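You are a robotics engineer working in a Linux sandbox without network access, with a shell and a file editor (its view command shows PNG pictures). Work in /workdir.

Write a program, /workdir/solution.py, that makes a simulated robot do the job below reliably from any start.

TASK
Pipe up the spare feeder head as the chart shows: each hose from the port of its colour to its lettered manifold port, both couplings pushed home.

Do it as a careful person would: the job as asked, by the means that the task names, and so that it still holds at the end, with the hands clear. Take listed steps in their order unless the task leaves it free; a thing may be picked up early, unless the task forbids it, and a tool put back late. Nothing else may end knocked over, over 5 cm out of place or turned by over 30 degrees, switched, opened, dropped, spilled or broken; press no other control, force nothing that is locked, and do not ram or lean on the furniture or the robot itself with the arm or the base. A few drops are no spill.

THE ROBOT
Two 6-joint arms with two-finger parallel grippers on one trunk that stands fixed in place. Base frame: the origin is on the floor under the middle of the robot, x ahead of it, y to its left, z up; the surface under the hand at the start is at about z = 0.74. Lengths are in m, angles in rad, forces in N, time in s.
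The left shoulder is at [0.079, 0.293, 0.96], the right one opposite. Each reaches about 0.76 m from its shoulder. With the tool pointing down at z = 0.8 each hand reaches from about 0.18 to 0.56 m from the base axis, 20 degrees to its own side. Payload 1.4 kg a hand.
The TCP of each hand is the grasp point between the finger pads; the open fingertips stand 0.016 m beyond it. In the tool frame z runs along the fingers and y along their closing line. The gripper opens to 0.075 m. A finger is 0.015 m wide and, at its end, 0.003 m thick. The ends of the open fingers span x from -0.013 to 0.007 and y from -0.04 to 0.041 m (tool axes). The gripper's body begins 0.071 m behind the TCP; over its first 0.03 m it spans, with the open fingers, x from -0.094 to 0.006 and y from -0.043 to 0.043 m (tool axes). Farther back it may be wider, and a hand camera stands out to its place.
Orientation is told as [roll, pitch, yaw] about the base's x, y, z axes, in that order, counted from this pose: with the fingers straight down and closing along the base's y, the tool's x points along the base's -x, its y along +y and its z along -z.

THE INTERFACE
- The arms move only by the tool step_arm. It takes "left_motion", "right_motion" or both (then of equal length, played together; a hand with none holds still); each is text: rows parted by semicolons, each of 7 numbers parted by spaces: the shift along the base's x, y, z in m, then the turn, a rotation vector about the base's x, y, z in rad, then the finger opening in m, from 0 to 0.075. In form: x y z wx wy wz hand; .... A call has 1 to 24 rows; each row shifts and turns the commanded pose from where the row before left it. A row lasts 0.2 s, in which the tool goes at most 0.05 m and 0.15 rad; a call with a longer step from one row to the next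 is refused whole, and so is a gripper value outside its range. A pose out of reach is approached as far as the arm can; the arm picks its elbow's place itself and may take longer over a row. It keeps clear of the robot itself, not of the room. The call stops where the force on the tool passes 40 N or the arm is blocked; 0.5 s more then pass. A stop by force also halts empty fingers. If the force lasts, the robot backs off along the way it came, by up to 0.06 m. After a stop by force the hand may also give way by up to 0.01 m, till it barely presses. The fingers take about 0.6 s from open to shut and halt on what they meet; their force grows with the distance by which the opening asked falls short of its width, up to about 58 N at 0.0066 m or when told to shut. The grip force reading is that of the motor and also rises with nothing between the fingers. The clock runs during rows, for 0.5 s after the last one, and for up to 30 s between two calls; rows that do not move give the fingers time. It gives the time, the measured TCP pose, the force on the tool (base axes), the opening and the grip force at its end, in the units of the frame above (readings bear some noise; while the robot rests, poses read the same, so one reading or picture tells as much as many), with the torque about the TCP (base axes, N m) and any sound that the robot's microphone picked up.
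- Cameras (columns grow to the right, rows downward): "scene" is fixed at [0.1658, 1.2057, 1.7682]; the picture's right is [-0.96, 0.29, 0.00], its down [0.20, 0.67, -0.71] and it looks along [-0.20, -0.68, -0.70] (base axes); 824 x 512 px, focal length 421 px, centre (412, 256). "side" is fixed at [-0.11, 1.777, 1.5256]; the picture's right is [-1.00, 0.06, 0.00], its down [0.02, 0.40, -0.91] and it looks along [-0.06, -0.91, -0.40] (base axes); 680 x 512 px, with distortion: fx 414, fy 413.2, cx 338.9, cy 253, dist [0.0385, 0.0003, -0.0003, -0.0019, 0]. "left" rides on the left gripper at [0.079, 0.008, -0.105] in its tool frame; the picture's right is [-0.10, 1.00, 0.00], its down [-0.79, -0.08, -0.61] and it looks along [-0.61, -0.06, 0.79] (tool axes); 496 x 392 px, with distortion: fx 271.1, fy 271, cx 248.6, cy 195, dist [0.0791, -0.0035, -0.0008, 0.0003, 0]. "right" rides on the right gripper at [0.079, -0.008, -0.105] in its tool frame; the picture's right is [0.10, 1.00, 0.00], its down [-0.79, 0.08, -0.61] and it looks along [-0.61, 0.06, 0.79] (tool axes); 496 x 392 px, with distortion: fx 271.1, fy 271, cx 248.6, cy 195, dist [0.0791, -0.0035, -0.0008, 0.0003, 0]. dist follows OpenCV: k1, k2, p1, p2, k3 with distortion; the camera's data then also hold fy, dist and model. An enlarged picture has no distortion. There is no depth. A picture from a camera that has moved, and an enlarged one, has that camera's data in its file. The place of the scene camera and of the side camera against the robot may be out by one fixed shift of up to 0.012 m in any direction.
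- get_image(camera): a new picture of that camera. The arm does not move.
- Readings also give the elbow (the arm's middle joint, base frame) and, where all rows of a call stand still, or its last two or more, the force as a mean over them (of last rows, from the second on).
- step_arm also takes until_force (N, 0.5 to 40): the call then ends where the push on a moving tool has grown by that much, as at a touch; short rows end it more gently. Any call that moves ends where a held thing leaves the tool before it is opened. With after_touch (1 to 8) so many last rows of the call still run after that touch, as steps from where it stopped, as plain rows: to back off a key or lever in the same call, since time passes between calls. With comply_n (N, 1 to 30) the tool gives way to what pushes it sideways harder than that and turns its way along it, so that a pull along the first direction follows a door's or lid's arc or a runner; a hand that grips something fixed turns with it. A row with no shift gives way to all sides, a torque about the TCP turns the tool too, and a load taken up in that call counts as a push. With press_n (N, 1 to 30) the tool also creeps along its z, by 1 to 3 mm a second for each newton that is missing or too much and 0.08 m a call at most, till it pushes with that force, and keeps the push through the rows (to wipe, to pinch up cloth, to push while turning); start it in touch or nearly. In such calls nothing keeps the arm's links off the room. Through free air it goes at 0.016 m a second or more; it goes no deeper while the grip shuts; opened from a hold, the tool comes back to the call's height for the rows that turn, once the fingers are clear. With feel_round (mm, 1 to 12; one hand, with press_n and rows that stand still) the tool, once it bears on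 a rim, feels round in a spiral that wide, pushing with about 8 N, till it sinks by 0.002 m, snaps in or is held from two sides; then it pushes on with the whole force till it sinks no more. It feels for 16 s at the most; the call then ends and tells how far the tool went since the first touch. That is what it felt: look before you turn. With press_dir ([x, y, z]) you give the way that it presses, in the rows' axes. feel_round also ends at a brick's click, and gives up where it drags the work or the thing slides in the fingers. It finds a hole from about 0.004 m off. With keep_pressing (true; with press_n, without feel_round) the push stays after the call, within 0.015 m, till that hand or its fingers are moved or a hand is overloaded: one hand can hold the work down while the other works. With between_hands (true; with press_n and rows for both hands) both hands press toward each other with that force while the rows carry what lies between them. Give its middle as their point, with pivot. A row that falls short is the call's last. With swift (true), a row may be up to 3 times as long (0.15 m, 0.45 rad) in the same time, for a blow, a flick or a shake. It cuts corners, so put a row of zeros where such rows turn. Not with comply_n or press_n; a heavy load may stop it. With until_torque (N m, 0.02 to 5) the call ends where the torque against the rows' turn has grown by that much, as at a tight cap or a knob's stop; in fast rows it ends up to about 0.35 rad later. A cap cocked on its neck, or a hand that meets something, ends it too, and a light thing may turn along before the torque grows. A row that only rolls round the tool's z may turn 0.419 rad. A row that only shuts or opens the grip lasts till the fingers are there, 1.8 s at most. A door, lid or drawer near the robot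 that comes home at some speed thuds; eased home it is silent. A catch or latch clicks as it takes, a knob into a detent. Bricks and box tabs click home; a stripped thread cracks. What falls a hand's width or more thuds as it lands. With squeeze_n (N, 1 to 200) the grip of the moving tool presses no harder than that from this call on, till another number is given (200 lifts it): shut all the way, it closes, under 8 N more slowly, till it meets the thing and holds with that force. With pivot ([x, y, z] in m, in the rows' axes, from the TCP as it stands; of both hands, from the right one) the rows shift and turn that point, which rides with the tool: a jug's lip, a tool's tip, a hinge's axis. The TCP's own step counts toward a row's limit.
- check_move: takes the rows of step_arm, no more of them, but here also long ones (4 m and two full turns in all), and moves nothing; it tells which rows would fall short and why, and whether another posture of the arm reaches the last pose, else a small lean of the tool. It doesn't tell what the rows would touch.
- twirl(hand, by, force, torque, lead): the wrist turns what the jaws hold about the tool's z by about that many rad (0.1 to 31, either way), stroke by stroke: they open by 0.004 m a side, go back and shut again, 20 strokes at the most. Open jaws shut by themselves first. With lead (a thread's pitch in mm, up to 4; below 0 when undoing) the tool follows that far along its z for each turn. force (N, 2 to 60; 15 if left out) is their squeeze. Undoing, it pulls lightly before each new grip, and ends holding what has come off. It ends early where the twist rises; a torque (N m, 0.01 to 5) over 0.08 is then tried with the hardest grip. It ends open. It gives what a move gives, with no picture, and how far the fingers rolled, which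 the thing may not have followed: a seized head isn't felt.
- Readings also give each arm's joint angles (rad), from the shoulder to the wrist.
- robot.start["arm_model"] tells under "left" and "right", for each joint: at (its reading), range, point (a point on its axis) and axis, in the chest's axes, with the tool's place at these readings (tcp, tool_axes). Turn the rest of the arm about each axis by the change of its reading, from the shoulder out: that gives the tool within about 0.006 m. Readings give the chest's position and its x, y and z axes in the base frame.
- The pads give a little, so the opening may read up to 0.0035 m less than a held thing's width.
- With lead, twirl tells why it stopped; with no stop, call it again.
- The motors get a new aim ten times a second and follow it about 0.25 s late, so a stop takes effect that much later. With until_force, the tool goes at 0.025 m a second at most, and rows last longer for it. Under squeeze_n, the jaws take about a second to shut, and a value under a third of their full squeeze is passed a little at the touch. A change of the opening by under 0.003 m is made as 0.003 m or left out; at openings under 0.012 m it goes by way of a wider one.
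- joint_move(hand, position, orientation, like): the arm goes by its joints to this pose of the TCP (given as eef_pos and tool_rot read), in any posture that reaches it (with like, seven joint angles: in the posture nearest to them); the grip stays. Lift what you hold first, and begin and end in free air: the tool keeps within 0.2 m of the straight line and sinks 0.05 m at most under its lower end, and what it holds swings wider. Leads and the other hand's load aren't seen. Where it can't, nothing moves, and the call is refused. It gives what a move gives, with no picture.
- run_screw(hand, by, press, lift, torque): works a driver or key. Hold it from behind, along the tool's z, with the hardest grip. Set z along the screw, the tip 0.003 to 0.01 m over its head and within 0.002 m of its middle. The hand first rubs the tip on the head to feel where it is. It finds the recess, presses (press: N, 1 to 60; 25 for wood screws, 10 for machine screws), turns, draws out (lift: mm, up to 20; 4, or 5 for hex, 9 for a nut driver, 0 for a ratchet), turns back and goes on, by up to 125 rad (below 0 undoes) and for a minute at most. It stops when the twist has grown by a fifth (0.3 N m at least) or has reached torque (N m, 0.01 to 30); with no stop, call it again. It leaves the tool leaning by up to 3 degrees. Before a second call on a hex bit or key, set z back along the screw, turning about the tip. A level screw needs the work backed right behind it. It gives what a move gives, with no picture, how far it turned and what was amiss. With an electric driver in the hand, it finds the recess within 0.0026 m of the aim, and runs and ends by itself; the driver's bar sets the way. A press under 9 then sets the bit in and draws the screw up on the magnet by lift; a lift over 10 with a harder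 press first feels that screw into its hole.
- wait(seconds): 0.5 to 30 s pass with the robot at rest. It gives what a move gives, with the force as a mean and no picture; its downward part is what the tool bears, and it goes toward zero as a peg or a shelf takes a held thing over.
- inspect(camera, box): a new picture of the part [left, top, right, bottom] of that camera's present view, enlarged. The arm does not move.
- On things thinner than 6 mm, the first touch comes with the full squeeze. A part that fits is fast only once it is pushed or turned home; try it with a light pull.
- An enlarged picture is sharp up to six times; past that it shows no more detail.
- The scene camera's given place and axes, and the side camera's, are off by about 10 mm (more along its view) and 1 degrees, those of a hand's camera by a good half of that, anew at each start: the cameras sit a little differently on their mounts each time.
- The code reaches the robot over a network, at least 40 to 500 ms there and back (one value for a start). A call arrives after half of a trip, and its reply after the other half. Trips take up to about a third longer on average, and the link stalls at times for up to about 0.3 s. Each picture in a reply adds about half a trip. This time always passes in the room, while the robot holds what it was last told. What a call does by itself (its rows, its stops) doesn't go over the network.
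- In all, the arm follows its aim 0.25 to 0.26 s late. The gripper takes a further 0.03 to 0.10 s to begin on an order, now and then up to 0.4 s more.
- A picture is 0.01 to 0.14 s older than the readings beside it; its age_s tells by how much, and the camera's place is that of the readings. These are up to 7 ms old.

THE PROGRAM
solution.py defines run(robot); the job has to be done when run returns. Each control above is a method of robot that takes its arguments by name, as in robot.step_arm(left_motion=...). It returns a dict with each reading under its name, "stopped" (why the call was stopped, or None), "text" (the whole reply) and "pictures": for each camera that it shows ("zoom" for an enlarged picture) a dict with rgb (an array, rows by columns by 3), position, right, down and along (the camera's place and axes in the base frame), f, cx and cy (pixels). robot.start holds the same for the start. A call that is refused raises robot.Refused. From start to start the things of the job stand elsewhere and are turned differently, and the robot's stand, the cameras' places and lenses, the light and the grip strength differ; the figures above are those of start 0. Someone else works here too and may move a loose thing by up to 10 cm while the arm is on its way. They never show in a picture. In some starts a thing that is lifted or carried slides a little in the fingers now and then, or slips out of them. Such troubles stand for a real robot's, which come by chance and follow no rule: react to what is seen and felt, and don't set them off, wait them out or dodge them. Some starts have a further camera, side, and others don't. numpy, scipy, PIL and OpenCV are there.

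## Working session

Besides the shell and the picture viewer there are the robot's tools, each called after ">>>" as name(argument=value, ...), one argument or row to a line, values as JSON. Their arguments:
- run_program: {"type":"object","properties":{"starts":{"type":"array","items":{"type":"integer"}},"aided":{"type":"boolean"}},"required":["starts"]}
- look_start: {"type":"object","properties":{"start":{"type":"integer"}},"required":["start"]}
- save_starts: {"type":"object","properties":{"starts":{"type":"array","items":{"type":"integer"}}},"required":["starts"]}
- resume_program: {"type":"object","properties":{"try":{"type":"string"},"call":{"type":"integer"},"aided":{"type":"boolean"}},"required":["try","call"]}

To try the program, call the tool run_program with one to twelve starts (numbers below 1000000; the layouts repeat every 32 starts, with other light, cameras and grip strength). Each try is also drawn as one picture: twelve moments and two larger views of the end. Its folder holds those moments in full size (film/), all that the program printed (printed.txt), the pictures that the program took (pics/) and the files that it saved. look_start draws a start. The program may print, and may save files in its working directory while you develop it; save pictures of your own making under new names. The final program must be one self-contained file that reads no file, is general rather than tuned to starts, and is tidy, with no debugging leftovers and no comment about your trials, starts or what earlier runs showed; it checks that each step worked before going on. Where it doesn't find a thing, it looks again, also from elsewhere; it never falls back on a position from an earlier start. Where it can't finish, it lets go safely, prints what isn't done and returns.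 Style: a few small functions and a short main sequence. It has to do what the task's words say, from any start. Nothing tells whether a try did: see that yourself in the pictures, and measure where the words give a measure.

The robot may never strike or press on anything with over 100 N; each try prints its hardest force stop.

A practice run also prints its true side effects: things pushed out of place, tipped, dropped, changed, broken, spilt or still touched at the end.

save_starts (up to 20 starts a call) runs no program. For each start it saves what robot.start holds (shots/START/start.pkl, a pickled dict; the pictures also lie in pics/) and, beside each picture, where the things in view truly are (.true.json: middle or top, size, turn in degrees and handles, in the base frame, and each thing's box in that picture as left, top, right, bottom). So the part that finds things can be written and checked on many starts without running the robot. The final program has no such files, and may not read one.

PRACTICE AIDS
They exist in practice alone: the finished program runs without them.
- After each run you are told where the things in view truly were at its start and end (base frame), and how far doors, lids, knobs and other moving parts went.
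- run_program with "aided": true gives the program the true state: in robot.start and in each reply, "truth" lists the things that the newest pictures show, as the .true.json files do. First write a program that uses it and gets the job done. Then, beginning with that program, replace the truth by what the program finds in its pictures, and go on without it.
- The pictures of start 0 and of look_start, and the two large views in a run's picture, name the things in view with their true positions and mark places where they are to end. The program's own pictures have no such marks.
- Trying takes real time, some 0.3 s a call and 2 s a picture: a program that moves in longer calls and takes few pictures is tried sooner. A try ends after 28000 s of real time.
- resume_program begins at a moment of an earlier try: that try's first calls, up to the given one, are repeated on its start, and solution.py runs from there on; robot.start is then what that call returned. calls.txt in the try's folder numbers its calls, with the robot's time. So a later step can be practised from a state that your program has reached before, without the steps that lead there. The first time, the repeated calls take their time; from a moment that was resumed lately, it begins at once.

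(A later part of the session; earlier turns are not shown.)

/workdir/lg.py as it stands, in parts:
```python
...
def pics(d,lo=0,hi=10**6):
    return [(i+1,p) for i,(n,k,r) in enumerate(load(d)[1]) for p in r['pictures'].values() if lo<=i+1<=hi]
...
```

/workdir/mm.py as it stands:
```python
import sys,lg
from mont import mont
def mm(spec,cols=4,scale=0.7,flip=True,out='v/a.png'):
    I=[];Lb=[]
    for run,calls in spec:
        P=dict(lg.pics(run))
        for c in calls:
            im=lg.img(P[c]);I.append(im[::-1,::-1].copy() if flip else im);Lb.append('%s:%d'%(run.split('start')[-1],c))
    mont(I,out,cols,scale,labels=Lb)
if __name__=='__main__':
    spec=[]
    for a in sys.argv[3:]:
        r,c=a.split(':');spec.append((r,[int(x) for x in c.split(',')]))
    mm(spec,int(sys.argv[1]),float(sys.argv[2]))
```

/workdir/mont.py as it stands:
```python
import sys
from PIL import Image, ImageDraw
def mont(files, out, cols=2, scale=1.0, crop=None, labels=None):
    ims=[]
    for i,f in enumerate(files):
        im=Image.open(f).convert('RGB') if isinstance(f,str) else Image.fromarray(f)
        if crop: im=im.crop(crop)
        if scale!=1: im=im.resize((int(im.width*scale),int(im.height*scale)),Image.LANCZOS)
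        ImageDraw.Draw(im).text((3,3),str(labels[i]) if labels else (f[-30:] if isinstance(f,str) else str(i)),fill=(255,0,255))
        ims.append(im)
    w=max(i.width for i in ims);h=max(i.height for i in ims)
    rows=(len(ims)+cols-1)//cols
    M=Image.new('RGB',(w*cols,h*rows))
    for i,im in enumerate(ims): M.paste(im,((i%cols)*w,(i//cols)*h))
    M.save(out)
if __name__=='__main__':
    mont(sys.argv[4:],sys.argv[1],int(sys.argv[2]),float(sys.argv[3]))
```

>>> run_program(
  starts=[116,148,180,212,127,159,111,143,122,154,126,120],
  aided=true,
)

```text
start 116: the program ran to its end; ended at 2343 s after 1002 calls; force stops 0; side effects: none; picture: runs/045_start116/film.png
truly, at the start (base frame, m): green hose middle [0.388, 0.595, 0.744]; green coupling middle [0.514, 0.564, 0.748], turned -123.0 degrees; green coupling middle [0.482, 0.513, 0.748], turned -123.0 degrees; red hose middle [0.489, 0.394, 0.744]; red coupling middle [0.586, 0.431, 0.748], turned -58.0 degrees; red coupling middle [0.618, 0.38, 0.748], turned -58.0 degrees; blue hose middle [0.595, 0.14, 0.744]; blue coupling middle [0.651, 0.032, 0.748], turned -158.0 degrees; blue coupling middle [0.595, 0.009, 0.748], turned -158.0 degrees; yellow hose middle [0.509, -0.099, 0.778]; yellow coupling middle [0.621, -0.078, 0.75], turned -109.0 degrees; yellow coupling middle [0.613, -0.15, 0.751], turned -111.0 degrees; white hose middle [0.407, -0.221, 0.744]; white coupling middle [0.534, -0.225, 0.748], turned -106.0 degrees; white coupling middle [0.518, -0.283, 0.748], turned -106.0 degrees; end cone middle [0.483, -0.605, 0.751], turned -90.0 degrees
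truly, at the end (base frame, m): green hose middle [0.346, 0.026, 0.762]; green coupling middle [0.467, 0.083, 0.78], turned -90.0 degrees; green coupling middle [0.467, -0.012, 0.78], turned -90.0 degrees; red hose middle [0.391, 0.133, 0.767]; red coupling middle [0.467, 0.262, 0.78], turned 91.0 degrees; red coupling middle [0.467, 0.033, 0.78], turned 90.0 degrees; blue hose middle [0.358, 0.068, 0.763]; blue coupling middle [0.467, 0.172, 0.78], turned -89.0 degrees; blue coupling middle [0.467, -0.057, 0.78], turned -91.0 degrees; yellow hose middle [0.347, 0.291, 0.791]; yellow coupling middle [0.467, 0.357, 0.78], turned -89.0 degrees; yellow coupling middle [0.467, 0.217, 0.78], turned -89.0 degrees; white hose middle [0.351, 0.221, 0.761]; white coupling middle [0.467, 0.312, 0.78], turned -90.0 degrees; white coupling middle [0.467, 0.128, 0.78], turned -91.0 degrees; jogger pad middle [0.323, 0.685, 0.751], turned 0.0 degrees
All five hoses are piped up.

start 148: the program ran to its end; ended at 1277 s after 616 calls; force stops 0; side effects: none; picture: runs/045_start148/film.png
truly, at the start (base frame, m): green hose middle [0.388, 0.595, 0.744]; green coupling middle [0.514, 0.564, 0.748], turned -123.0 degrees; green coupling middle [0.482, 0.513, 0.748], turned -123.0 degrees; red hose middle [0.489, 0.394, 0.744]; red coupling middle [0.586, 0.431, 0.748], turned -58.0 degrees; red coupling middle [0.618, 0.38, 0.748], turned -58.0 degrees; blue hose middle [0.595, 0.14, 0.744]; blue coupling middle [0.651, 0.032, 0.748], turned -158.0 degrees; blue coupling middle [0.595, 0.009, 0.748], turned -158.0 degrees; yellow hose middle [0.509, -0.099, 0.778]; yellow coupling middle [0.621, -0.078, 0.75], turned -109.0 degrees; yellow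 coupling middle [0.613, -0.15, 0.751], turned -111.0 degrees; white hose middle [0.407, -0.221, 0.744]; white coupling middle [0.534, -0.225, 0.748], turned -106.0 degrees; white coupling middle [0.518, -0.283, 0.748], turned -106.0 degrees; end cone middle [0.483, -0.605, 0.751], turned -90.0 degrees
truly, at the end (base frame, m): green hose middle [0.345, 0.026, 0.762]; green coupling middle [0.467, 0.082, 0.78], turned -90.0 degrees; green coupling middle [0.467, -0.012, 0.78], turned -90.0 degrees; red hose middle [0.371, 0.127, 0.763]; red coupling middle [0.467, 0.033, 0.78], turned 90.0 degrees; red coupling middle [0.467, 0.262, 0.78], turned 91.0 degrees; blue hose middle [0.357, 0.063, 0.762]; blue coupling middle [0.467, -0.057, 0.78], turned -90.0 degrees; yellow hose middle [0.348, 0.3, 0.785]; yellow coupling middle [0.467, 0.357, 0.78], turned -87.0 degrees; white hose middle [0.351, 0.219, 0.761]; white coupling middle [0.467, 0.312, 0.78], turned -89.0 degrees; white coupling middle [0.467, 0.128, 0.78], turned -90.0 degrees; jogger pad middle [0.323, 0.685, 0.751], turned 0.0 degrees; thumb nut middle [0.388, 0.646, 0.748], turned -89.0 degrees; thumb nut middle [0.388, 0.709, 0.748], turned -90.0 degrees
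All five hoses are piped up.

start 180: the program ran to its end; ended at 1443 s after 651 calls; force stops 0; side effects: none; picture: runs/045_start180/film.png
truly, at the start (base frame, m): green hose middle [0.388, 0.595, 0.744]; green coupling middle [0.514, 0.564, 0.748], turned -123.0 degrees; green coupling middle [0.481, 0.513, 0.748], turned -123.0 degrees; red hose middle [0.489, 0.395, 0.744]; red coupling middle [0.586, 0.431, 0.748], turned -58.0 degrees; red coupling middle [0.618, 0.38, 0.748], turned -58.0 degrees; blue hose middle [0.594, 0.14, 0.744]; blue coupling middle [0.651, 0.032, 0.748], turned -158.0 degrees; blue coupling middle [0.595, 0.009, 0.748], turned -158.0 degrees; yellow hose middle [0.509, -0.099, 0.778]; yellow coupling middle [0.621, -0.078, 0.75], turned -109.0 degrees; yellow coupling middle [0.613, -0.15, 0.751], turned -111.0 degrees; white hose middle [0.407, -0.221, 0.744]; white coupling middle [0.534, -0.225, 0.748], turned -106.0 degrees; white coupling middle [0.518, -0.283, 0.748], turned -106.0 degrees; jogger pad middle [0.323, 0.685, 0.751], turned 0.0 degrees
truly, at the end (base frame, m): green hose middle [0.345, 0.026, 0.762]; green coupling middle [0.467, 0.083, 0.78], turned -90.0 degrees; green coupling middle [0.467, -0.012, 0.78], turned -90.0 degrees; red hose middle [0.367, 0.165, 0.763]; red coupling middle [0.467, 0.262, 0.78], turned -89.0 degrees; red coupling middle [0.467, 0.033, 0.78], turned -90.0 degrees; blue hose middle [0.357, 0.063, 0.763]; blue coupling middle [0.467, 0.172, 0.78], turned -89.0 degrees; blue coupling middle [0.467, -0.057, 0.78], turned -90.0 degrees; yellow hose middle [0.371, 0.328, 0.801]; yellow coupling middle [0.467, 0.357, 0.78], turned 94.0 degrees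; yellow coupling middle [0.467, 0.218, 0.78], turned 90.0 degrees; white hose middle [0.35, 0.22, 0.762]; white coupling middle [0.467, 0.313, 0.78], turned -90.0 degrees; white coupling middle [0.467, 0.128, 0.78], turned -90.0 degrees; jogger pad middle [0.323, 0.685, 0.751], turned 0.0 degrees
All five hoses are piped up.

start 212: the program ran to its end; ended at 2740 s after 1110 calls; force stops 0; side effects: red hose a on the floor; red hose b on the floor; yellow hose b on the floor; picture: runs/045_start212/film.png
truly, at the start (base frame, m): green hose middle [0.388, 0.595, 0.744]; green coupling middle [0.514, 0.564, 0.748], turned -123.0 degrees; green coupling middle [0.482, 0.513, 0.748], turned -123.0 degrees; red hose middle [0.489, 0.394, 0.744]; red coupling middle [0.586, 0.431, 0.748], turned -58.0 degrees; red coupling middle [0.618, 0.38, 0.748], turned -58.0 degrees; blue hose middle [0.595, 0.14, 0.744]; blue coupling middle [0.651, 0.032, 0.748], turned -158.0 degrees; blue coupling middle [0.595, 0.009, 0.748], turned -158.0 degrees; yellow hose middle [0.509, -0.099, 0.778]; yellow coupling middle [0.621, -0.078, 0.75], turned -109.0 degrees; yellow coupling middle [0.613, -0.15, 0.751], turned -111.0 degrees; white hose middle [0.407, -0.221, 0.744]; white coupling middle [0.534, -0.225, 0.748], turned -106.0 degrees; white coupling middle [0.518, -0.283, 0.748], turned -106.0 degrees; end cone middle [0.483, -0.605, 0.751], turned -90.0 degrees
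truly, at the end (base frame, m): green hose middle [0.345, 0.026, 0.762]; green coupling middle [0.467, 0.083, 0.78], turned -90.0 degrees; green coupling middle [0.467, -0.013, 0.78], turned -90.0 degrees; red hose middle [0.194, 0.169, 0.104]; red coupling middle [0.138, 0.12, 0.025], turned -119.0 degrees; red coupling middle [0.263, 0.192, 0.012], turned -94.0 degrees; blue hose middle [0.357, 0.064, 0.763]; blue coupling middle [0.467, 0.172, 0.78], turned -90.0 degrees; blue coupling middle [0.467, -0.057, 0.78], turned -90.0 degrees; yellow hose middle [0.188, 0.053, 0.068]; yellow coupling middle [0.135, -0.081, 0.056], turned -42.0 degrees; white hose middle [0.35, 0.216, 0.766]; white coupling middle [0.467, 0.312, 0.78], turned -89.0 degrees; white coupling middle [0.467, 0.128, 0.779], turned -91.0 degrees; jogger pad middle [0.323, 0.685, 0.751], turned 0.0 degrees; thumb nut middle [0.388, 0.646, 0.748], turned -90.0 degrees
Not done: the hoses red, yellow

start 127: the program ran to its end; ended at 2256 s after 963 calls; force stops 0; side effects: none; picture: runs/045_start127/film.png
truly, at the start (base frame, m): green hose middle [0.55, 0.588, 0.744]; green coupling middle [0.678, 0.609, 0.748], turned -99.0 degrees; green coupling middle [0.668, 0.55, 0.748], turned -99.0 degrees; red hose middle [0.529, 0.322, 0.813]; red coupling middle [0.596, 0.38, 0.749], turned -73.0 degrees; red coupling middle [0.614, 0.323, 0.748], turned -73.0 degrees; blue hose middle [0.645, 0.24, 0.744]; blue coupling middle [0.66, 0.111, 0.748], turned 174.0 degrees; blue coupling middle [0.601, 0.122, 0.748], turned 174.0 degrees; yellow hose middle [0.541, -0.102, 0.749]; yellow coupling middle [0.612, 0.008, 0.748], turned -53.0 degrees; yellow coupling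 middle [0.648, -0.04, 0.748], turned -53.0 degrees; white hose middle [0.555, -0.184, 0.744]; white coupling middle [0.679, -0.213, 0.748], turned -117.0 degrees; white coupling middle [0.652, -0.267, 0.748], turned -117.0 degrees; end cone middle [0.483, -0.605, 0.751], turned -90.0 degrees
truly, at the end (base frame, m): green hose middle [0.345, 0.027, 0.763]; green coupling middle [0.467, 0.083, 0.78], turned -90.0 degrees; green coupling middle [0.467, -0.013, 0.78], turned -90.0 degrees; red hose middle [0.367, 0.163, 0.772]; red coupling middle [0.467, 0.033, 0.78], turned -90.0 degrees; red coupling middle [0.467, 0.262, 0.78], turned -18.0 degrees; blue hose middle [0.356, 0.057, 0.762]; blue coupling middle [0.467, 0.172, 0.78], turned -90.0 degrees; blue coupling middle [0.467, -0.057, 0.78], turned -91.0 degrees; yellow hose middle [0.347, 0.279, 0.766]; yellow coupling middle [0.467, 0.358, 0.78], turned -90.0 degrees; yellow coupling middle [0.467, 0.218, 0.78], turned -90.0 degrees; white hose middle [0.351, 0.222, 0.76]; white coupling middle [0.467, 0.312, 0.78], turned -89.0 degrees; white coupling middle [0.467, 0.128, 0.78], turned -91.0 degrees; jogger pad middle [0.323, 0.685, 0.751], turned 0.0 degrees
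All five hoses are piped up.

start 159: the program ran to its end; ended at 1330 s after 575 calls; force stops 0; side effects: none; picture: runs/045_start159/film.png
truly, at the start (base frame, m): green hose middle [0.55, 0.588, 0.744]; green coupling middle [0.678, 0.609, 0.748], turned -99.0 degrees; green coupling middle [0.668, 0.55, 0.748], turned -99.0 degrees; red hose middle [0.529, 0.322, 0.813]; red coupling middle [0.596, 0.38, 0.749], turned -73.0 degrees; red coupling middle [0.614, 0.323, 0.748], turned -73.0 degrees; blue hose middle [0.645, 0.24, 0.744]; blue coupling middle [0.66, 0.111, 0.748], turned 174.0 degrees; blue coupling middle [0.601, 0.122, 0.748], turned 174.0 degrees; yellow hose middle [0.541, -0.102, 0.749]; yellow coupling middle [0.612, 0.008, 0.748], turned -53.0 degrees; yellow coupling middle [0.648, -0.04, 0.748], turned -53.0 degrees; white hose middle [0.555, -0.184, 0.744]; white coupling middle [0.679, -0.213, 0.748], turned -117.0 degrees; white coupling middle [0.652, -0.267, 0.748], turned -117.0 degrees; jogger pad middle [0.323, 0.685, 0.751], turned 0.0 degrees
truly, at the end (base frame, m): green hose middle [0.345, 0.028, 0.764]; green coupling middle [0.467, 0.082, 0.78], turned -90.0 degrees; green coupling middle [0.467, -0.012, 0.78], turned -90.0 degrees; red hose middle [0.358, 0.14, 0.766]; red coupling middle [0.467, 0.262, 0.78], turned -89.0 degrees; red coupling middle [0.467, 0.033, 0.78], turned -90.0 degrees; blue hose middle [0.357, 0.057, 0.767]; blue coupling middle [0.467, -0.057, 0.78], turned 90.0 degrees; blue coupling middle [0.467, 0.172, 0.78], turned 90.0 degrees; yellow hose middle [0.347, 0.296, 0.771]; yellow coupling middle [0.467, 0.217, 0.781], turned 90.0 degrees; yellow coupling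 middle [0.467, 0.357, 0.78], turned 91.0 degrees; white hose middle [0.349, 0.217, 0.772]; white coupling middle [0.467, 0.312, 0.78], turned -89.0 degrees; white coupling middle [0.467, 0.128, 0.78], turned -90.0 degrees; jogger pad middle [0.323, 0.685, 0.751], turned 0.0 degrees
All five hoses are piped up.

start 111: the program ran to its end; ended at 1399 s after 633 calls; force stops 0; side effects: none; picture: runs/045_start111/film.png
truly, at the start (base frame, m): green hose middle [0.546, 0.533, 0.744]; green coupling middle [0.666, 0.575, 0.748], turned -84.0 degrees; green coupling middle [0.672, 0.515, 0.748], turned -84.0 degrees; red hose middle [0.54, 0.386, 0.747]; red coupling middle [0.62, 0.357, 0.748], turned -81.0 degrees; red coupling middle [0.63, 0.297, 0.748], turned -81.0 degrees; blue hose middle [0.605, 0.183, 0.744]; blue coupling middle [0.642, 0.061, 0.748], turned -177.0 degrees; blue coupling middle [0.582, 0.057, 0.748], turned -177.0 degrees; yellow hose middle [0.512, -0.07, 0.781]; yellow coupling middle [0.615, -0.016, 0.749], turned -87.0 degrees; yellow coupling middle [0.625, -0.078, 0.751], turned -83.0 degrees; white hose middle [0.429, -0.205, 0.744]; white coupling middle [0.544, -0.15, 0.748], turned -78.0 degrees; white coupling middle [0.557, -0.209, 0.748], turned -78.0 degrees; jogger pad middle [0.323, 0.685, 0.751], turned 0.0 degrees
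truly, at the end (base frame, m): green hose middle [0.345, 0.035, 0.762]; green coupling middle [0.467, 0.082, 0.78], turned -90.0 degrees; green coupling middle [0.467, -0.013, 0.78], turned -90.0 degrees; red hose middle [0.392, 0.116, 0.771]; red coupling middle [0.467, 0.033, 0.78], turned -23.0 degrees; red coupling middle [0.467, 0.262, 0.78], turned 90.0 degrees; blue hose middle [0.356, 0.057, 0.762]; blue coupling middle [0.467, 0.172, 0.78], turned -89.0 degrees; blue coupling middle [0.467, -0.057, 0.78], turned -90.0 degrees; yellow hose middle [0.349, 0.305, 0.778]; yellow coupling middle [0.467, 0.357, 0.78], turned -145.0 degrees; yellow coupling middle [0.467, 0.217, 0.78], turned -90.0 degrees; white hose middle [0.351, 0.22, 0.761]; white coupling middle [0.467, 0.312, 0.78], turned -89.0 degrees; white coupling middle [0.467, 0.128, 0.78], turned -90.0 degrees; jogger pad middle [0.323, 0.685, 0.751], turned 0.0 degrees
All five hoses are piped up.

start 143: the program ran to its end; ended at 1636 s after 712 calls; force stops 0; side effects: none; picture: runs/045_start143/film.png
truly, at the start (base frame, m): green hose middle [0.545, 0.533, 0.744]; green coupling middle [0.666, 0.575, 0.748], turned -84.0 degrees; green coupling middle [0.672, 0.516, 0.748], turned -84.0 degrees; red hose middle [0.54, 0.387, 0.747]; red coupling middle [0.62, 0.357, 0.748], turned -80.0 degrees; red coupling middle [0.63, 0.298, 0.748], turned -81.0 degrees; blue hose middle [0.605, 0.183, 0.744]; blue coupling middle [0.642, 0.061, 0.748], turned -177.0 degrees; blue coupling middle [0.582, 0.057, 0.748], turned -177.0 degrees; yellow hose middle [0.512, -0.07, 0.781]; yellow coupling middle [0.615, -0.016, 0.749], turned -87.0 degrees; yellow coupling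 middle [0.625, -0.078, 0.751], turned -83.0 degrees; white hose middle [0.429, -0.205, 0.744]; white coupling middle [0.544, -0.15, 0.748], turned -78.0 degrees; white coupling middle [0.557, -0.208, 0.748], turned -78.0 degrees; end cone middle [0.483, -0.605, 0.751], turned -90.0 degrees
truly, at the end (base frame, m): green hose middle [0.345, 0.035, 0.766]; green coupling middle [0.467, -0.012, 0.78], turned 90.0 degrees; green coupling middle [0.467, 0.083, 0.78], turned 90.0 degrees; red hose middle [0.366, 0.17, 0.762]; red coupling middle [0.467, 0.262, 0.78], turned -89.0 degrees; red coupling middle [0.467, 0.033, 0.78], turned -90.0 degrees; blue hose middle [0.356, 0.057, 0.763]; blue coupling middle [0.467, 0.173, 0.78], turned -90.0 degrees; blue coupling middle [0.467, -0.057, 0.78], turned -90.0 degrees; yellow hose middle [0.349, 0.304, 0.777]; yellow coupling middle [0.467, 0.357, 0.78], turned -111.0 degrees; yellow coupling middle [0.467, 0.218, 0.78], turned -90.0 degrees; white hose middle [0.351, 0.22, 0.761]; white coupling middle [0.467, 0.312, 0.78], turned -89.0 degrees; white coupling middle [0.467, 0.128, 0.78], turned -90.0 degrees; jogger pad middle [0.323, 0.685, 0.751], turned 0.0 degrees
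All five hoses are piped up.

start 122: the program ran to its end; ended at 96 s after 40 calls; force stops 0; side effects: none; picture: runs/045_start122/film.png
truly, at the start (base frame, m): green hose middle [0.594, 0.549, 0.75]; green coupling middle [0.715, 0.582, 0.748], turned -87.0 degrees; green coupling middle [0.718, 0.522, 0.748], turned -87.0 degrees; red hose middle [0.46, 0.619, 0.744]; red coupling middle [0.584, 0.59, 0.748], turned -117.0 degrees; red coupling middle [0.557, 0.537, 0.748], turned -117.0 degrees; blue hose middle [0.649, 0.253, 0.744]; blue coupling middle [0.696, 0.134, 0.748], turned -172.0 degrees; blue coupling middle [0.636, 0.126, 0.748], turned -172.0 degrees; yellow hose middle [0.518, -0.011, 0.744]; yellow coupling middle [0.645, 0.014, 0.748], turned -95.0 degrees; yellow coupling middle [0.64, -0.046, 0.748], turned -95.0 degrees; white hose middle [0.408, -0.117, 0.744]; white coupling middle [0.535, -0.108, 0.748], turned -100.0 degrees; white coupling middle [0.525, -0.167, 0.748], turned -100.0 degrees; end cone middle [0.533, -0.505, 0.751], turned -90.0 degrees
truly, at the end (base frame, m): green hose middle [0.594, 0.549, 0.75]; green coupling middle [0.715, 0.582, 0.748], turned -87.0 degrees; green coupling middle [0.718, 0.522, 0.748], turned -87.0 degrees; red hose middle [0.46, 0.619, 0.744]; red coupling middle [0.584, 0.59, 0.748], turned -117.0 degrees; red coupling middle [0.557, 0.537, 0.748], turned -117.0 degrees; blue hose middle [0.649, 0.253, 0.744]; blue coupling middle [0.696, 0.134, 0.748], turned -172.0 degrees; blue coupling middle [0.636, 0.126, 0.748], turned -172.0 degrees; yellow hose middle [0.518, -0.011, 0.744]; yellow coupling middle [0.645, 0.014, 0.748], turned -95.0 degrees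; yellow coupling middle [0.64, -0.046, 0.748], turned -95.0 degrees; white hose middle [0.408, -0.117, 0.744]; white coupling middle [0.535, -0.108, 0.748], turned -100.0 degrees; white coupling middle [0.525, -0.167, 0.748], turned -100.0 degrees; end cone middle [0.533, -0.505, 0.751], turned -90.0 degrees
Stopped: the right camera doesn't show the ports
Not done: the hoses red, yellow, green, blue, white

start 154: the program ran to its end; ended at 1202 s after 491 calls; force stops 0; side effects: none; picture: runs/045_start154/film.png
truly, at the start (base frame, m): green hose middle [0.594, 0.549, 0.75]; green coupling middle [0.715, 0.582, 0.748], turned -87.0 degrees; green coupling middle [0.718, 0.522, 0.748], turned -87.0 degrees; red hose middle [0.46, 0.619, 0.744]; red coupling middle [0.584, 0.59, 0.748], turned -117.0 degrees; red coupling middle [0.557, 0.537, 0.748], turned -117.0 degrees; blue hose middle [0.649, 0.253, 0.744]; blue coupling middle [0.696, 0.134, 0.748], turned -172.0 degrees; blue coupling middle [0.636, 0.126, 0.748], turned -172.0 degrees; yellow hose middle [0.518, -0.011, 0.744]; yellow coupling middle [0.645, 0.014, 0.748], turned -95.0 degrees; yellow coupling middle [0.64, -0.046, 0.748], turned -95.0 degrees; white hose middle [0.408, -0.117, 0.744]; white coupling middle [0.535, -0.108, 0.748], turned -100.0 degrees; white coupling middle [0.525, -0.167, 0.748], turned -100.0 degrees; end cone middle [0.533, -0.505, 0.751], turned -90.0 degrees
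truly, at the end (base frame, m): green hose middle [0.395, 0.139, 0.767]; green coupling middle [0.517, 0.182, 0.78], turned -89.0 degrees; green coupling middle [0.517, 0.087, 0.78], turned -89.0 degrees; red hose middle [0.407, 0.248, 0.761]; red coupling middle [0.517, 0.362, 0.78], turned -89.0 degrees; red coupling middle [0.517, 0.133, 0.78], turned -91.0 degrees; blue hose middle [0.406, 0.157, 0.766]; blue coupling middle [0.517, 0.043, 0.78], turned 89.0 degrees; blue coupling middle [0.517, 0.272, 0.78], turned 91.0 degrees; yellow hose middle [0.397, 0.382, 0.763]; yellow coupling middle [0.517, 0.457, 0.78], turned -89.0 degrees; yellow coupling middle [0.517, 0.318, 0.78], turned -90.0 degrees; white hose middle [0.401, 0.32, 0.762]; white coupling middle [0.517, 0.412, 0.78], turned -90.0 degrees; white coupling middle [0.517, 0.228, 0.78], turned -90.0 degrees; end cone middle [0.533, -0.505, 0.751], turned -90.0 degrees
All five hoses are piped up.

start 126: the program ran to its end; ended at 1152 s after 527 calls; force stops 0; side effects: none; picture: runs/045_start126/film.png
truly, at the start (base frame, m): green hose middle [0.539, 0.528, 0.749]; green coupling middle [0.649, 0.583, 0.748], turned -72.0 degrees; green coupling middle [0.668, 0.526, 0.748], turned -72.0 degrees; red hose middle [0.452, 0.614, 0.744]; red coupling middle [0.576, 0.587, 0.748], turned -116.0 degrees; red coupling middle [0.55, 0.533, 0.748], turned -116.0 degrees; blue hose middle [0.589, 0.272, 0.744]; blue coupling middle [0.652, 0.179, 0.748], turned -140.0 degrees; blue coupling middle [0.606, 0.141, 0.748], turned -141.0 degrees; yellow hose middle [0.527, 0.043, 0.77]; yellow coupling middle [0.645, 0.055, 0.749], turned -103.0 degrees; yellow coupling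 middle [0.639, -0.009, 0.751], turned -102.0 degrees; white hose middle [0.403, -0.097, 0.744]; white coupling middle [0.529, -0.115, 0.748], turned -112.0 degrees; white coupling middle [0.507, -0.171, 0.748], turned -112.0 degrees; end cone middle [0.483, -0.505, 0.751], turned -90.0 degrees
truly, at the end (base frame, m): green hose middle [0.346, 0.146, 0.766]; green coupling middle [0.467, 0.182, 0.78], turned -90.0 degrees; green coupling middle [0.467, 0.087, 0.78], turned -90.0 degrees; red hose middle [0.357, 0.248, 0.761]; red coupling middle [0.467, 0.362, 0.78], turned -89.0 degrees; red coupling middle [0.467, 0.133, 0.78], turned -90.0 degrees; blue hose middle [0.359, 0.145, 0.766]; blue coupling middle [0.467, 0.043, 0.78], turned 89.0 degrees; blue coupling middle [0.467, 0.272, 0.78], turned 90.0 degrees; yellow hose middle [0.346, 0.397, 0.782]; yellow coupling middle [0.467, 0.457, 0.78], turned -90.0 degrees; yellow coupling middle [0.467, 0.318, 0.78], turned -90.0 degrees; white hose middle [0.35, 0.321, 0.762]; white coupling middle [0.467, 0.412, 0.78], turned -90.0 degrees; white coupling middle [0.467, 0.228, 0.78], turned -90.0 degrees; end cone middle [0.483, -0.505, 0.751], turned -90.0 degrees
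All five hoses are piped up.

start 120: the program ran to its end; ended at 1243 s after 542 calls; force stops 3, the hardest at 53 N; side effects: none; picture: runs/045_start120/film.png
truly, at the start (base frame, m): green hose middle [0.353, 0.561, 0.744]; green coupling middle [0.482, 0.534, 0.748], turned -126.0 degrees; green coupling middle [0.447, 0.485, 0.748], turned -126.0 degrees; red hose middle [0.531, 0.355, 0.747]; red coupling middle [0.639, 0.3, 0.748], turned -122.0 degrees; red coupling middle [0.607, 0.249, 0.748], turned -122.0 degrees; blue hose middle [0.697, 0.208, 0.767]; blue coupling middle [0.668, 0.087, 0.749], turned 150.0 degrees; blue coupling middle [0.616, 0.117, 0.749], turned 150.0 degrees; yellow hose middle [0.508, -0.201, 0.744]; yellow coupling middle [0.626, -0.151, 0.748], turned -80.0 degrees; yellow coupling middle [0.636, -0.21, 0.748], turned -80.0 degrees; white hose middle [0.4, -0.361, 0.744]; white coupling middle [0.494, -0.275, 0.748], turned -61.0 degrees; white coupling middle [0.523, -0.327, 0.748], turned -61.0 degrees; end cone middle [0.483, -0.655, 0.751], turned -90.0 degrees
truly, at the end (base frame, m): green hose middle [0.345, -0.03, 0.77]; green coupling middle [0.467, 0.033, 0.78], turned -90.0 degrees; green coupling middle [0.467, -0.062, 0.78], turned -90.0 degrees; red hose middle [0.358, 0.106, 0.762]; red coupling middle [0.467, 0.212, 0.78], turned -90.0 degrees; red coupling middle [0.467, -0.017, 0.78], turned -91.0 degrees; blue hose middle [0.356, 0.006, 0.768]; blue coupling middle [0.467, 0.122, 0.78], turned -90.0 degrees; blue coupling middle [0.467, -0.107, 0.78], turned -91.0 degrees; yellow hose middle [0.351, 0.244, 0.76]; yellow coupling middle [0.466, 0.307, 0.781], turned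 -90.0 degrees; yellow coupling middle [0.467, 0.168, 0.78], turned -91.0 degrees; white hose middle [0.35, 0.17, 0.762]; white coupling middle [0.467, 0.262, 0.78], turned -90.0 degrees; white coupling middle [0.467, 0.078, 0.78], turned -91.0 degrees; jogger pad middle [0.323, 0.635, 0.751], turned 0.0 degrees
All five hoses are piped up.
```

```bash
cd /workdir; python sm.py 045 | cut -c1-260; cat runs/045_start122/dbg.txt | cut -c1-150
```

```text
045_start111 
  R@51  l162v l72v P.* Pv Px P/.....v P/.*
  W@237  r25v P.* P.*
  Y@314  r72x r72v P.* P.*
  B@407  Pv P.* P~ P/.*
  G@485  l54v P.* P.*g
  S@567 0123456789  end@633 2233 cpu 92
045_start116 
  R@53  l90v P/.* ? ? ? l72v ? l72v ? P.*
  W@165  r25v P.* P.*
  Y@240  r72v P.* ? ? ? ? ?g U.* ? ? ? ? ?g U.* ? ? ? ? ?g Uv P.* ? ? ? ? ?g U.* ? ? ? ? ?g U.* ? ? ? ? ?g Uv P.v P.v P.v P.v P.v P.v P.v P.v l25v
  B@703  l72v l54v P.* P/.g*
  G@799  l25v P.* P.*
  Y@871  P.* P.*g
  S@935 0123456789  end@1002 4294 cpu 157
045_start120 
  R@51  P.* ? ? ? P.*
  W@114  r25v P.* P.*
  Y@192  r54v P.* P.*
  B@267  l72v PV l90v P.* P.*
  G@371  l25v P.* P/.g*gg
  S@463 0123456789  end@542 1975 cpu 76
045_start122   end@40 153 cpu 28
045_start126 
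  R@51  P.* P.*
  W@109  P.* P.*
  Y@167  l54~ r90v P.* P.*
  B@245  l54v P/..* ? ? ? ? ?g Uv P.* P.*
  G@381  l54v P.* ? ? P/.*g
  S@463 0123456789  end@527 1856 cpu 76
045_start127 
  R@53  ? ? ? ? ? l25~ ? ? ? ? ? ? ? ? ? ? ?
  R@97  l100v
  R@110  l108v P..* ? ? ? ? ?g Uv l90x P.* ? ? ? ? ?g U.* ? ? ? ? ?g U.* ? ? ? ? ?g Uv P.* ? ? ? ? ?g U.* ? ? l72v ? ? l72v ? l54~ l25~g Uv
  R@445  ?
  R@448  P.*
  W@479  r25v P.* ? ? ? ? ?g Uv P.v P.* P.*
  Y@623  r90v P.* P.*
  B@697  l90~ l54v P.* P.*
  G@773  l108v P.* P.*
  R@846  ? ? P~ l54v P/.*g
  S@899 0123456789  end@963 3775 cpu 146
045_start143 
  R@51  l126v l54v P.* P.*
  W@141  r54v P.* P.*
  Y@218  r72v l25v ? l54v l25v ? P.* ? ? l25/x ? ? ? ? ?g Uv l72v P.* P.*
  B@435  Pv P.* P.*
  G@511  l90v P.* ? ? ? ? ?g Uv P.* P.*g
  S@647 0123456789  end@712 2669 cpu 120
045_start148 
  R@51  l54v P.....v l54v P.* P.*
  W@253  r25v P.* P.*
  Y@331  r72v P.g* P.*
  B@413  l72v P.* ? P/.*
  G@486  P.* P.*g
  S@551 0123456789  end@616 2215 cpu 88
045_start154 
  R@51  P.* P.*
  W@109  l54v P.* P.*
  Y@183  l90v P.* P/.*
  B@256  l54V r25/v P.* P.*
  G@345  P..* P/.*g
  S@427 0123456789  end@491 1959 cpu 67
045_start159 
  R@51  l162~ l126~
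  R@65  l100x
  R@74  l54v P.* P.*
  W@149  r72v P.* P.*
  Y@223  r90v l54v P.* P.*
  B@313  l72x l90x
  R@341  ?
  B@343  l108v l144v P.* P.*
  G@433  l90v P.* P.*g
  S@511 0123456789  end@575 2136 cpu 96
045_start180 
  R@51  l54v ? ? P.* ? ? P.*
  W@135  r25v P.* P.*
  Y@213  r72v l25v P.* P~ l54v P.v ? ? ? ? ?g Uv P.* P.*
  B@388  l72v P.* ? ? ? l72~ ? ? ? ? ?g Uv P.* P.*
  G@524  P.* P.*g
  S@587 0123456789  end@651 2391 cpu 105
045_start212 
  R@51  l54v P.* ? ? ? ? ?g Uv P/.g* l54~ ? ? Px ? ? ? ? ?g Uv
  R@199  ?
  R@202  P/..v P/.v P/.* ? l25~ ? ? ? ? l54v ? ? l54v l72vg Uv ? ? ? ? ? ? ? ? ? ? ?
  R@387  ?
  W@390  r25v P.* P.*
  Y@467  r72v l54v ? P/.* P~ l72v ? ? ? ? ?g Uv P.* P.v P.v P.v P.vg Uv P.* ? ? ? ? ?g U.* ? ? ? ? ?g U.* ? ? ? ? ?g Uv ? ? ? ? ? ? ? ? ? ? ?
  R@829  ?
  B@831  l72x l126v P.* ? P.*
  G@915  P.* P.*
  R@976  ? ? ? ? ? ? ? ? ? ? ?
  R@1007  ?
  Y@1010  ? ? ? ? ? ? ? ? ? ? ?
  R@1041  ?
  R@1044  ? ? ? ? ? ? ? ? ? ? ?
  R@1075  ?
  Y@1078  ? ? ? ? ? ? ? ? ? ? ?
  R@1109  ?  end@1110 6840 cpu 189
[7] sighting left [0, 1, 2, 3, 4, 5, 6, 7, 8, 9] 0.3
[9] sighting left [0, 1, 2, 3, 4, 5, 6] 2.1
[11] sighting left [3, 4, 5, 6, 7, 8, 9] 1.0
[13] sighting left [2, 3, 4, 5, 6, 7, 8, 9] 2.3
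[15] sighting left [5, 6, 7, 8, 9] 0.9
[17] sighting left [2, 3, 4, 5] 1.9
[24] sighting right [3, 4, 5, 6, 7, 8, 9] 1.3
[26] sighting right [0, 1, 2, 3, 4, 5, 6, 7, 8, 9] 10.7
[26] sighting right [0, 1, 2, 3, 4, 5, 6, 7, 8] 9.6
[26] sighting right [0, 1, 2, 3, 4, 5, 6, 7] 9.3
[26] sighting right [1, 2, 3, 4, 5, 6, 7] 9.1
[26] sighting right [2, 3, 4, 5, 6, 7] 9.0
[26] sighting right [3, 4, 5, 6, 7] 8.8
[26] sighting right [4, 5, 6, 7] 8.7
[28] sighting right [5, 6, 7, 8, 9] 8.8
[28] sighting right [6, 7, 8, 9] 8.1
[30] sighting right [0, 1, 2, 3, 4, 5, 6, 7, 8] 9.1
[30] sighting right [0, 1, 2, 3, 4, 5, 6, 7] 8.1
[30] sighting right [0, 1, 2, 3, 4, 5, 7] 7.9
[30] sighting right [0, 1, 2, 3, 4, 5] 6.9
[30] sighting right [0, 1, 2, 3, 4] 6.7
[30] sighting right [0, 1, 2, 3] 6.4
[32] sighting right [4, 5, 6, 7, 8, 9] 13.0
[32] sighting right [4, 5, 6, 7, 8] 11.0
[32] sighting right [4, 5, 6, 7] 10.1
[34] sighting right [0, 1, 2, 3, 4, 5, 6, 7] 12.3
[34] sighting right [0, 1, 2, 3, 4, 5, 6] 10.6
[34] sighting right [0, 1, 2, 3, 4, 6] 10.5
[34] sighting right [0, 1, 2, 3, 4] 9.3
[34] sighting right [0, 1, 2, 3] 8.7
[36] sighting right [4, 5, 6, 7, 8, 9] 14.6
[36] sighting right [4, 5, 6, 7, 9] 14.9
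[36] sighting right [4, 5, 6, 9] 14.8
[38] sighting right [0, 1, 2, 3, 4, 5, 6, 7, 8, 9] 10.2
[38] sighting right [1, 2, 3, 4, 5, 6, 7, 8, 9] 9.6
[38] sighting right [2, 3, 4, 5, 6, 7, 8, 9] 9.5
[38] sighting right [2, 3, 4, 5, 6, 7, 8] 9.2
[38] sighting right [3, 4, 5, 6, 7, 8] 9.1
[38] sighting right [3, 4, 5, 7, 8] 9.1
[38] sighting right [4, 5, 7, 8] 9.0
[40] real 153 cpu 28
```

```bash
cd /workdir && grep -E "find |spread|set down|unplugged|spot|legs|bad width|costly" runs/045_start212/dbg.txt | sed -E 's/ z\[[^]]*\]//; s/\[ ?(0\.[0-9]{2})[0-9]* +(-?0\.[0-9]{2})[0-9]* +0\.7[0-9]* *\]/@\1,\2/' | awk -F'[][]' '$2>150 && $2<800' | cut -c1-190; python mm.py 4 0.75 045_start122:$(python -c "
import lg;print(','.join(str(n) for n,p in lg.pics('045_start122',12,45)))")
```

```text
[153] find red [-1, 1] left @0.39,0.27 L c2.06 s0.054 [0.39 0.04] h-29 side-1  (0.467 0.033 40 h0 t90) (0.465 0.060 8 h67 t90)
[155] too costly L c3.17 s0.054 [0.387 0.035] h6 side-1 
[157] find red [-1, 1] left @0.38,0.03 None (0.467 0.033 40 h0 t90) (0.465 0.060 8 h67 t90)
[159] find red [-1, 1] left @0.37,0.01 None (0.467 0.033 40 h0 t90) (0.465 0.060 8 h67 t90)
[161] find red [-1, 1] left @0.29,-0.02 L c1.40 s0.025 [0.428 0.03 ] h-12 side+1 PLUG (0.467 0.033 40 h0 t90) (0.465 0.060 8 h67 t90)
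[168] bad width 0.0035 None
[172] find red [-1, 1] left @0.42,0.03 None (0.467 0.033 40 h0 t90) (0.465 0.056 8 h66 t90)
[174] too costly L c2.19 s0.025 [0.427 0.025] h-9 side+1 PLUG
[174] find red [-1, 1] left @0.37,0.01 None (0.467 0.033 40 h0 t90) (0.465 0.056 8 h66 t90)
[176] too costly L c2.64 s0.072 [0.393 0.032] h-5 side+1 
[176] find red [-1, 1] left @0.29,-0.02 None (0.467 0.033 40 h0 t90) (0.465 0.056 8 h66 t90)
[178] find red [-1, 1] left @0.29,0.15 None (0.467 0.033 40 h0 t90) (0.465 0.056 8 h66 t90)
[180] too costly L c2.56 s0.054 [0.393 0.036] h-33 side-1 
[180] find red [-1, 1] left @0.38,0.25 None (0.467 0.033 40 h0 t90) (0.465 0.056 8 h66 t90)
[180] legs [ 0 16 34]
[184] unplugged 0.0159 pop None
[184] spot [-0.08  0.16 -0.03] -16.0 0.41
[188] set down True 0.0159 None (0.386 0.335 17 h-16 t91) (0.416 0.349 12 h21 t103)
[199] find raised red [ 0.14 -0.5   0.8 ] None
[202] find red [-1, 1] left @0.37,0.34 L c0.27 s0.025 [0.412 0.341] h16 side+1 PLUG (0.384 0.334 19 h-16 t94) (0.416 0.348 8 h18 t90)
[209] spread 0.5 [0.4102 0.1933] 0.0
[229] spot [-0.14  0.13 -0.03] -46.0 0.62
[233] set down True 0.0159 None (0.322 0.316 22 h-46 t102) (0.353 0.309 8 h-13 t90)
[237] find red [-1, 1] left @0.32,0.33 L c0.20 s0.025 [0.35  0.313] h-20 side+1 PLUG (0.320 0.315 20 h-47 t95) (0.354 0.309 8 h-13 t90)
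[244] spread 0.75 [0.4005 0.2122] 0.0
[250] spot [-0.05 -0.23 -0.03] -1.0 0.69
[254] set down True 0.0159 None (0.403 -0.054 27 h1 t97) (0.429 -0.048 14 h35 t108)
[258] find red [-1, 1] left @0.39,-0.05 L c0.75 s0.025 [ 0.405 -0.06 ] h3 side+1 PLUG (0.412 -0.055 9 h1 t86) (0.433 -0.076 8 h14 t90)
[265] spread 1.0 [0.3908 0.2311] 0.0
[288] find red [-1, 1] left @0.39,0.27 None (0.466 0.033 40 h0 t90) (0.460 0.030 8 h51 t90)
[290] find red [-1, 1] left @0.38,0.25 L c2.11 s0.025 [0.415 0.015] h-26 side+1  (0.466 0.033 40 h0 t90) (0.460 0.030 8 h51 t90)
[294] find red [-1, 1] left @0.41,0.01 None (0.466 0.033 40 h0 t90) (0.460 0.030 8 h51 t90)
[296] find red [-1, 1] left @0.37,0.01 None (0.466 0.033 40 h0 t90) (0.460 0.030 8 h51 t90)
[298] find red [-1, 1] left @0.29,-0.02 None (0.466 0.033 40 h0 t90) (0.460 0.030 8 h51 t90)
[300] find red [-1, 1] left @0.29,0.15 None (0.466 0.033 40 h0 t90) (0.460 0.030 8 h51 t90)
[303] find red [-1, 1] right @0.42,-0.19 L c2.14 s0.054 [ 0.438 -0.007] h12 side+1  (0.466 0.033 40 h0 t90) (0.460 0.030 8 h51 t90)
[312] spot [-0.12 -0.   -0.03] 29.0 0.01
[313] set down True 0.0049 None (0.466 0.033 40 h0 t90) (0.355 0.153 8 h179 t90)
[317] find red [-1, 1] left @0.32,0.14 None (0.466 0.033 40 h0 t90) (0.375 0.189 12 h111 t69)
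[319] find red [-1, 1] left @0.29,0.15 None (0.466 0.033 40 h0 t90) (0.375 0.189 12 h111 t69)
[321] find red [-1, 1] left @0.38,0.25 L c1.09 s0.054 [0.399 0.145] h93 side+1  (0.466 0.033 40 h0 t90) (0.375 0.189 12 h111 t69)
[328] spot [-0.1  -0.06 -0.03] 14.0 0.01
[329] set down True 0.0043 None (0.466 0.032 40 h0 t90) (0.371 0.115 14 h63 t64)
[333] find red [-1, 1] left @0.33,0.09 L c1.00 s0.072 [0.387 0.115] h49 side+1  (0.466 0.032 40 h0 t90) (0.362 0.168 14 h118 t64)
[340] spot [-0.16  0.08 -0.03] 59.0 0.12
[341] set down True 0.0041 None (0.466 0.032 40 h0 t90) (0.303 0.240 13 h105 t65)
[343] legs [50]
[347] unplugged 0.0159 pop None
[347] spot [-0.05 -0.08 -0.03] -1.0 0.72
[351] set down True 0.0159 None (0.416 0.095 16 h1 t92) (0.181 0.155 -101 h-18 t58)
[355] find red [-1, 1] left @0.39,0.09 None (0.135 0.120 -715 h-32 t13) (0.277 0.200 -730 h-23 t81)
[357] find red [-1, 1] left @0.37,0.01 None (0.135 0.120 -715 h-32 t13) (0.277 0.200 -730 h-24 t82)
[359] find red [-1, 1] left @0.29,0.15 None (0.135 0.120 -715 h-32 t13) (0.277 0.200 -730 h-24 t81)
[361] find red [-1, 1] left @0.29,-0.02 None (0.135 0.120 -715 h-32 t12) (0.277 0.201 -730 h-20 t80)
[363] find red [-1, 1] left @0.38,0.25 None (0.135 0.120 -715 h-32 t11) (0.277 0.200 -730 h-17 t80)
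[365] find red [-1, 1] left @0.64,0.16 None (0.135 0.120 -715 h-32 t11) (0.277 0.200 -729 h1 t79)
[368] find red [-1, 1] right @0.42,-0.19 None (0.139 0.121 -715 h-29 t3) (0.269 0.197 -729 h-5 t75)
[371] find red [-1, 1] left @0.30,0.39 None (0.139 0.121 -715 h-29 t4) (0.269 0.197 -729 h-8 t76)
[374] find red [-1, 1] right @0.62,-0.20 None (0.139 0.121 -715 h-29 t3) (0.269 0.196 -729 h-11 t76)
[377] find red [-1, 1] left @0.45,0.53 None (0.139 0.121 -715 h-29 t3) (0.269 0.196 -729 h-13 t77)
[379] find red [-1, 1] left @0.63,0.50 None (0.139 0.121 -715 h-29 t3) (0.269 0.196 -729 h-14 t77)
[387] find raised red [0.2135 0.1855 0.8   ] None
[390] find white [-1, 1] right @0.39,-0.22 R c1.10 s0.025 [ 0.51  -0.286] h-19 side+1  (0.523 -0.217 8 h-11 t90) (0.518 -0.283 8 h-14 t90)
[397] spot [-0.14 -0.41 -0.03] -76.0 0.64
[401] set down True 0.0159 None (0.470 -0.158 8 h-52 t90) (0.329 -0.218 12 h-75 t91)
[407] find white [-1, 1] left @0.33,-0.19 L c0.01 s0.025 [ 0.338 -0.207] h-83 side+1 PLUG (0.470 -0.158 8 h-52 t90) (0.327 -0.218 8 h-82 t90)
[414] spread 0.75 [0.402  0.3072] 0.0
[439] find white [-1, 1] left @0.40,0.34 L c0.20 s0.025 [0.395 0.276] h42 side-1 PLUG (0.396 0.291 8 h44 t90) (0.467 0.128 40 h0 t89)
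[467] find yellow [1] right @0.55,-0.10 R c1.59 s0.072 [ 0.569 -0.132] h-23 side-1  (0.621 -0.079 9 h-24 t88) (0.614 -0.155 9 h-32 t91)
[474] spot [-0.05 -0.2  -0.03] -1.0 0.08
[478] set down True 0.0052 None (0.446 -0.102 12 h-173 t70) (0.413 -0.031 15 h179 t90)
[483] find yellow [1] left @0.39,-0.14 L c1.30 s0.054 [ 0.418 -0.103] h9 side-1  (0.447 -0.102 12 h-172 t70) (0.411 -0.035 8 h-177 t90)
[490] spot [-0.05 -0.14 -0.03] -1.0 0.11
[494] set down True 0.0041 None (0.411 0.033 18 h-174 t65) (0.355 -0.016 8 h129 t90)
[498] find yellow [1] left @0.39,-0.09 None (0.403 0.025 12 h-175 t70) (0.355 -0.015 8 h129 t90)
[502] find yellow [1] right @0.42,-0.19 L c0.00 s0.025 [ 0.353 -0.006] h-52 side+1 PLUG (0.403 0.025 12 h-175 t70) (0.355 -0.015 8 h129 t90)
[510] spread 0.75 [0.4034 0.3972] 0.0
[534] find yellow [-1, 1] left @0.40,0.43 L c1.49 s0.025 [0.445 0.176] h-20 side+1 PLUG (0.453 0.173 8 h-31 t90) (0.467 0.218 40 h-179 t89)
[538] find yellow [-1, 1] left @0.44,0.17 L c1.18 s0.072 [0.41  0.193] h-45 side+1  (0.453 0.173 8 h-31 t90) (0.467 0.218 40 h-179 t89)
[545] spot [-0.06  0.26 -0.03] 44.0 0.0
[547] set down True 0.0049 None (0.415 0.419 14 h41 t92) (0.467 0.218 40 h178 t90)
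[551] too costly L c3.51 s0.072 [0.419 0.289] h64 side+1 
[551] find yellow [-1, 1] left @0.38,0.38 None (0.448 0.329 13 h-103 t67) (0.467 0.218 40 h178 t90)
[553] find yellow [-1, 1] left @0.30,0.39 None (0.448 0.329 13 h-103 t67) (0.467 0.218 40 h178 t90)
[555] too costly L c3.18 s0.072 [0.418 0.294] h67 side+1 
[555] find yellow [-1, 1] left @0.38,0.25 None (0.448 0.329 13 h-103 t67) (0.467 0.218 40 h178 t90)
[557] too costly L c2.57 s0.054 [0.43  0.301] h36 side+1 
[557] find yellow [-1, 1] left @0.45,0.53 None (0.448 0.329 13 h-103 t67) (0.467 0.218 40 h178 t90)
[559] too costly L c2.86 s0.072 [0.425 0.296] h68 side+1 
[559] find yellow [-1, 1] left @0.29,0.15 None (0.448 0.329 13 h-103 t67) (0.467 0.218 40 h178 t90)
[559] legs [ 0  5 45]
[563] unplugged 0.0159 pop None
[563] spot [-0.14 -0.41 -0.03] -76.0 0.63
[568] set down True 0.0159 None (0.251 -0.231 11 h-145 t99) (0.334 -0.225 18 h102 t92)
[572] find yellow [1] left @0.33,-0.19 L c0.25 s0.025 [ 0.333 -0.223] h-91 side+1 PLUG (0.251 -0.230 11 h-148 t99) (0.324 -0.232 9 h-91 t90)
[579] spread 1.0 [0.3937 0.4161] 0.0
[604] find yellow [-1, 1] left @0.39,0.45 L c0.08 s0.025 [0.411 0.397] h50 side-1 PLUG (0.407 0.412 11 h45 t100) (0.467 0.218 40 h0 t90)
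[614] spot [-0.14  0.2  -0.03] 29.0 0.01
[615] set down True 0.0159 None (0.324 0.368 13 h20 t99) (0.467 0.218 40 h0 t90)
[619] find yellow [-1, 1] left @0.32,0.36 L c0.00 s0.025 [0.346 0.374] h67 side-1 PLUG (0.338 0.390 12 h62 t101) (0.467 0.218 40 h0 t90)
[630] spot [-0.16  0.26 -0.03] 59.0 0.13
[631] set down True 0.0159 None (0.311 0.421 13 h50 t100) (0.467 0.218 40 h-1 t90)
[635] find yellow [-1, 1] left @0.31,0.40 L c0.01 s0.025 [0.322 0.406] h80 side-1 PLUG (0.310 0.423 12 h74 t101) (0.467 0.218 40 h-1 t90)
[646] spot [-0.1   0.16 -0.03] 14.0 0.26
[647] set down True 0.0159 None (0.362 0.333 16 h3 t102) (0.467 0.217 40 h-1 t90)
[651] find yellow [-1, 1] left @0.36,0.32 L c0.00 s0.025 [0.388 0.35 ] h53 side-1 PLUG (0.384 0.364 12 h43 t100) (0.467 0.217 40 h-1 t90)
[661] spot [-0.14  0.2  -0.03] 29.0 0.41
[662] set down True 0.0165 None (0.324 0.367 14 h15 t100) (0.467 0.217 40 h-1 t90)
[664] legs [50]
[668] unplugged 0.0168 pop None
[668] spot [-0.05 -0.32 -0.03] -1.0 0.65
[672] set down True 0.0168 None (0.428 0.010 12 h18 t101) (0.415 -0.145 18 h-4 t93)
[676] find yellow [-1, 1] left @0.39,-0.14 L c0.00 s0.025 [ 0.428 -0.001] h27 side-1 PLUG (0.428 0.010 12 h18 t101) (0.416 -0.140 11 h-8 t97)
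[683] spread 1.0 [0.3896 0.1561] 0.0
[707] find yellow [-1, 1] left @0.38,0.11 None (0.467 0.357 40 h0 t91) (0.257 0.360 -180 h-67 t8)
[709] find yellow [-1, 1] left @0.29,0.15 None (0.467 0.357 40 h0 t91) (0.257 0.360 -180 h-67 t8)
[711] find yellow [-1, 1] left @0.37,0.01 None (0.467 0.357 40 h0 t91) (0.257 0.360 -180 h-67 t8)
[713] find yellow [-1, 1] left @0.38,0.25 None (0.467 0.357 40 h0 t91) (0.257 0.360 -180 h-67 t8)
[715] find yellow [-1, 1] left @0.29,-0.02 None (0.467 0.357 40 h0 t91) (0.257 0.360 -180 h-67 t8)
[715] legs [ 0 50]
[719] unplugged 0.0159 pop None
[719] spread 0.75 [0.3999 0.1747] 0.07
[742] find yellow [-1, 1] left @0.39,0.13 None (0.467 0.357 40 h2 t90) (0.220 0.265 -144 h-9 t5)
[744] find yellow [-1, 1] left @0.29,0.15 None (0.467 0.357 40 h2 t90) (0.220 0.265 -144 h-9 t5)
[746] find yellow [-1, 1] left @0.38,0.25 None (0.467 0.357 40 h2 t90) (0.220 0.265 -144 h-9 t5)
[748] find yellow [-1, 1] left @0.37,0.01 None (0.467 0.357 40 h2 t90) (0.220 0.265 -144 h-9 t5)
[750] find yellow [-1, 1] left @0.29,-0.02 None (0.467 0.357 40 h2 t90) (0.220 0.265 -144 h-9 t5)
[750] legs [ 0 50]
[754] unplugged 0.0162 pop None
[754] spread 0.5 [0.4102 0.1933] 0.14
[775] find yellow [-1, 1] left @0.41,0.15 None (0.467 0.357 40 h1 t89) (0.572 0.180 17 h129 t53)
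[777] find yellow [-1, 1] left @0.38,0.25 None (0.467 0.357 40 h1 t89) (0.572 0.180 17 h129 t53)
[779] find yellow [-1, 1] left @0.29,0.15 None (0.467 0.357 40 h1 t89) (0.572 0.180 17 h129 t53)
[781] find yellow [-1, 1] left @0.37,0.01 None (0.467 0.357 40 h1 t89) (0.572 0.180 17 h129 t53)
[783] find yellow [-1, 1] left @0.29,-0.02 None (0.467 0.357 40 h1 t89) (0.572 0.180 17 h129 t53)
[787] unplugged 0.0159 pop None
[787] spot [-0.05 -0.14 -0.03] -1.0 0.51
[792] set down True 0.0159 None (0.415 0.034 17 h-1 t93) (0.240 -0.020 -182 h-40 t6)
[796] find yellow [1] left @0.39,-0.09 None (0.298 0.036 12 h41 t102) (0.234 -0.049 -346 h178 t17)
```

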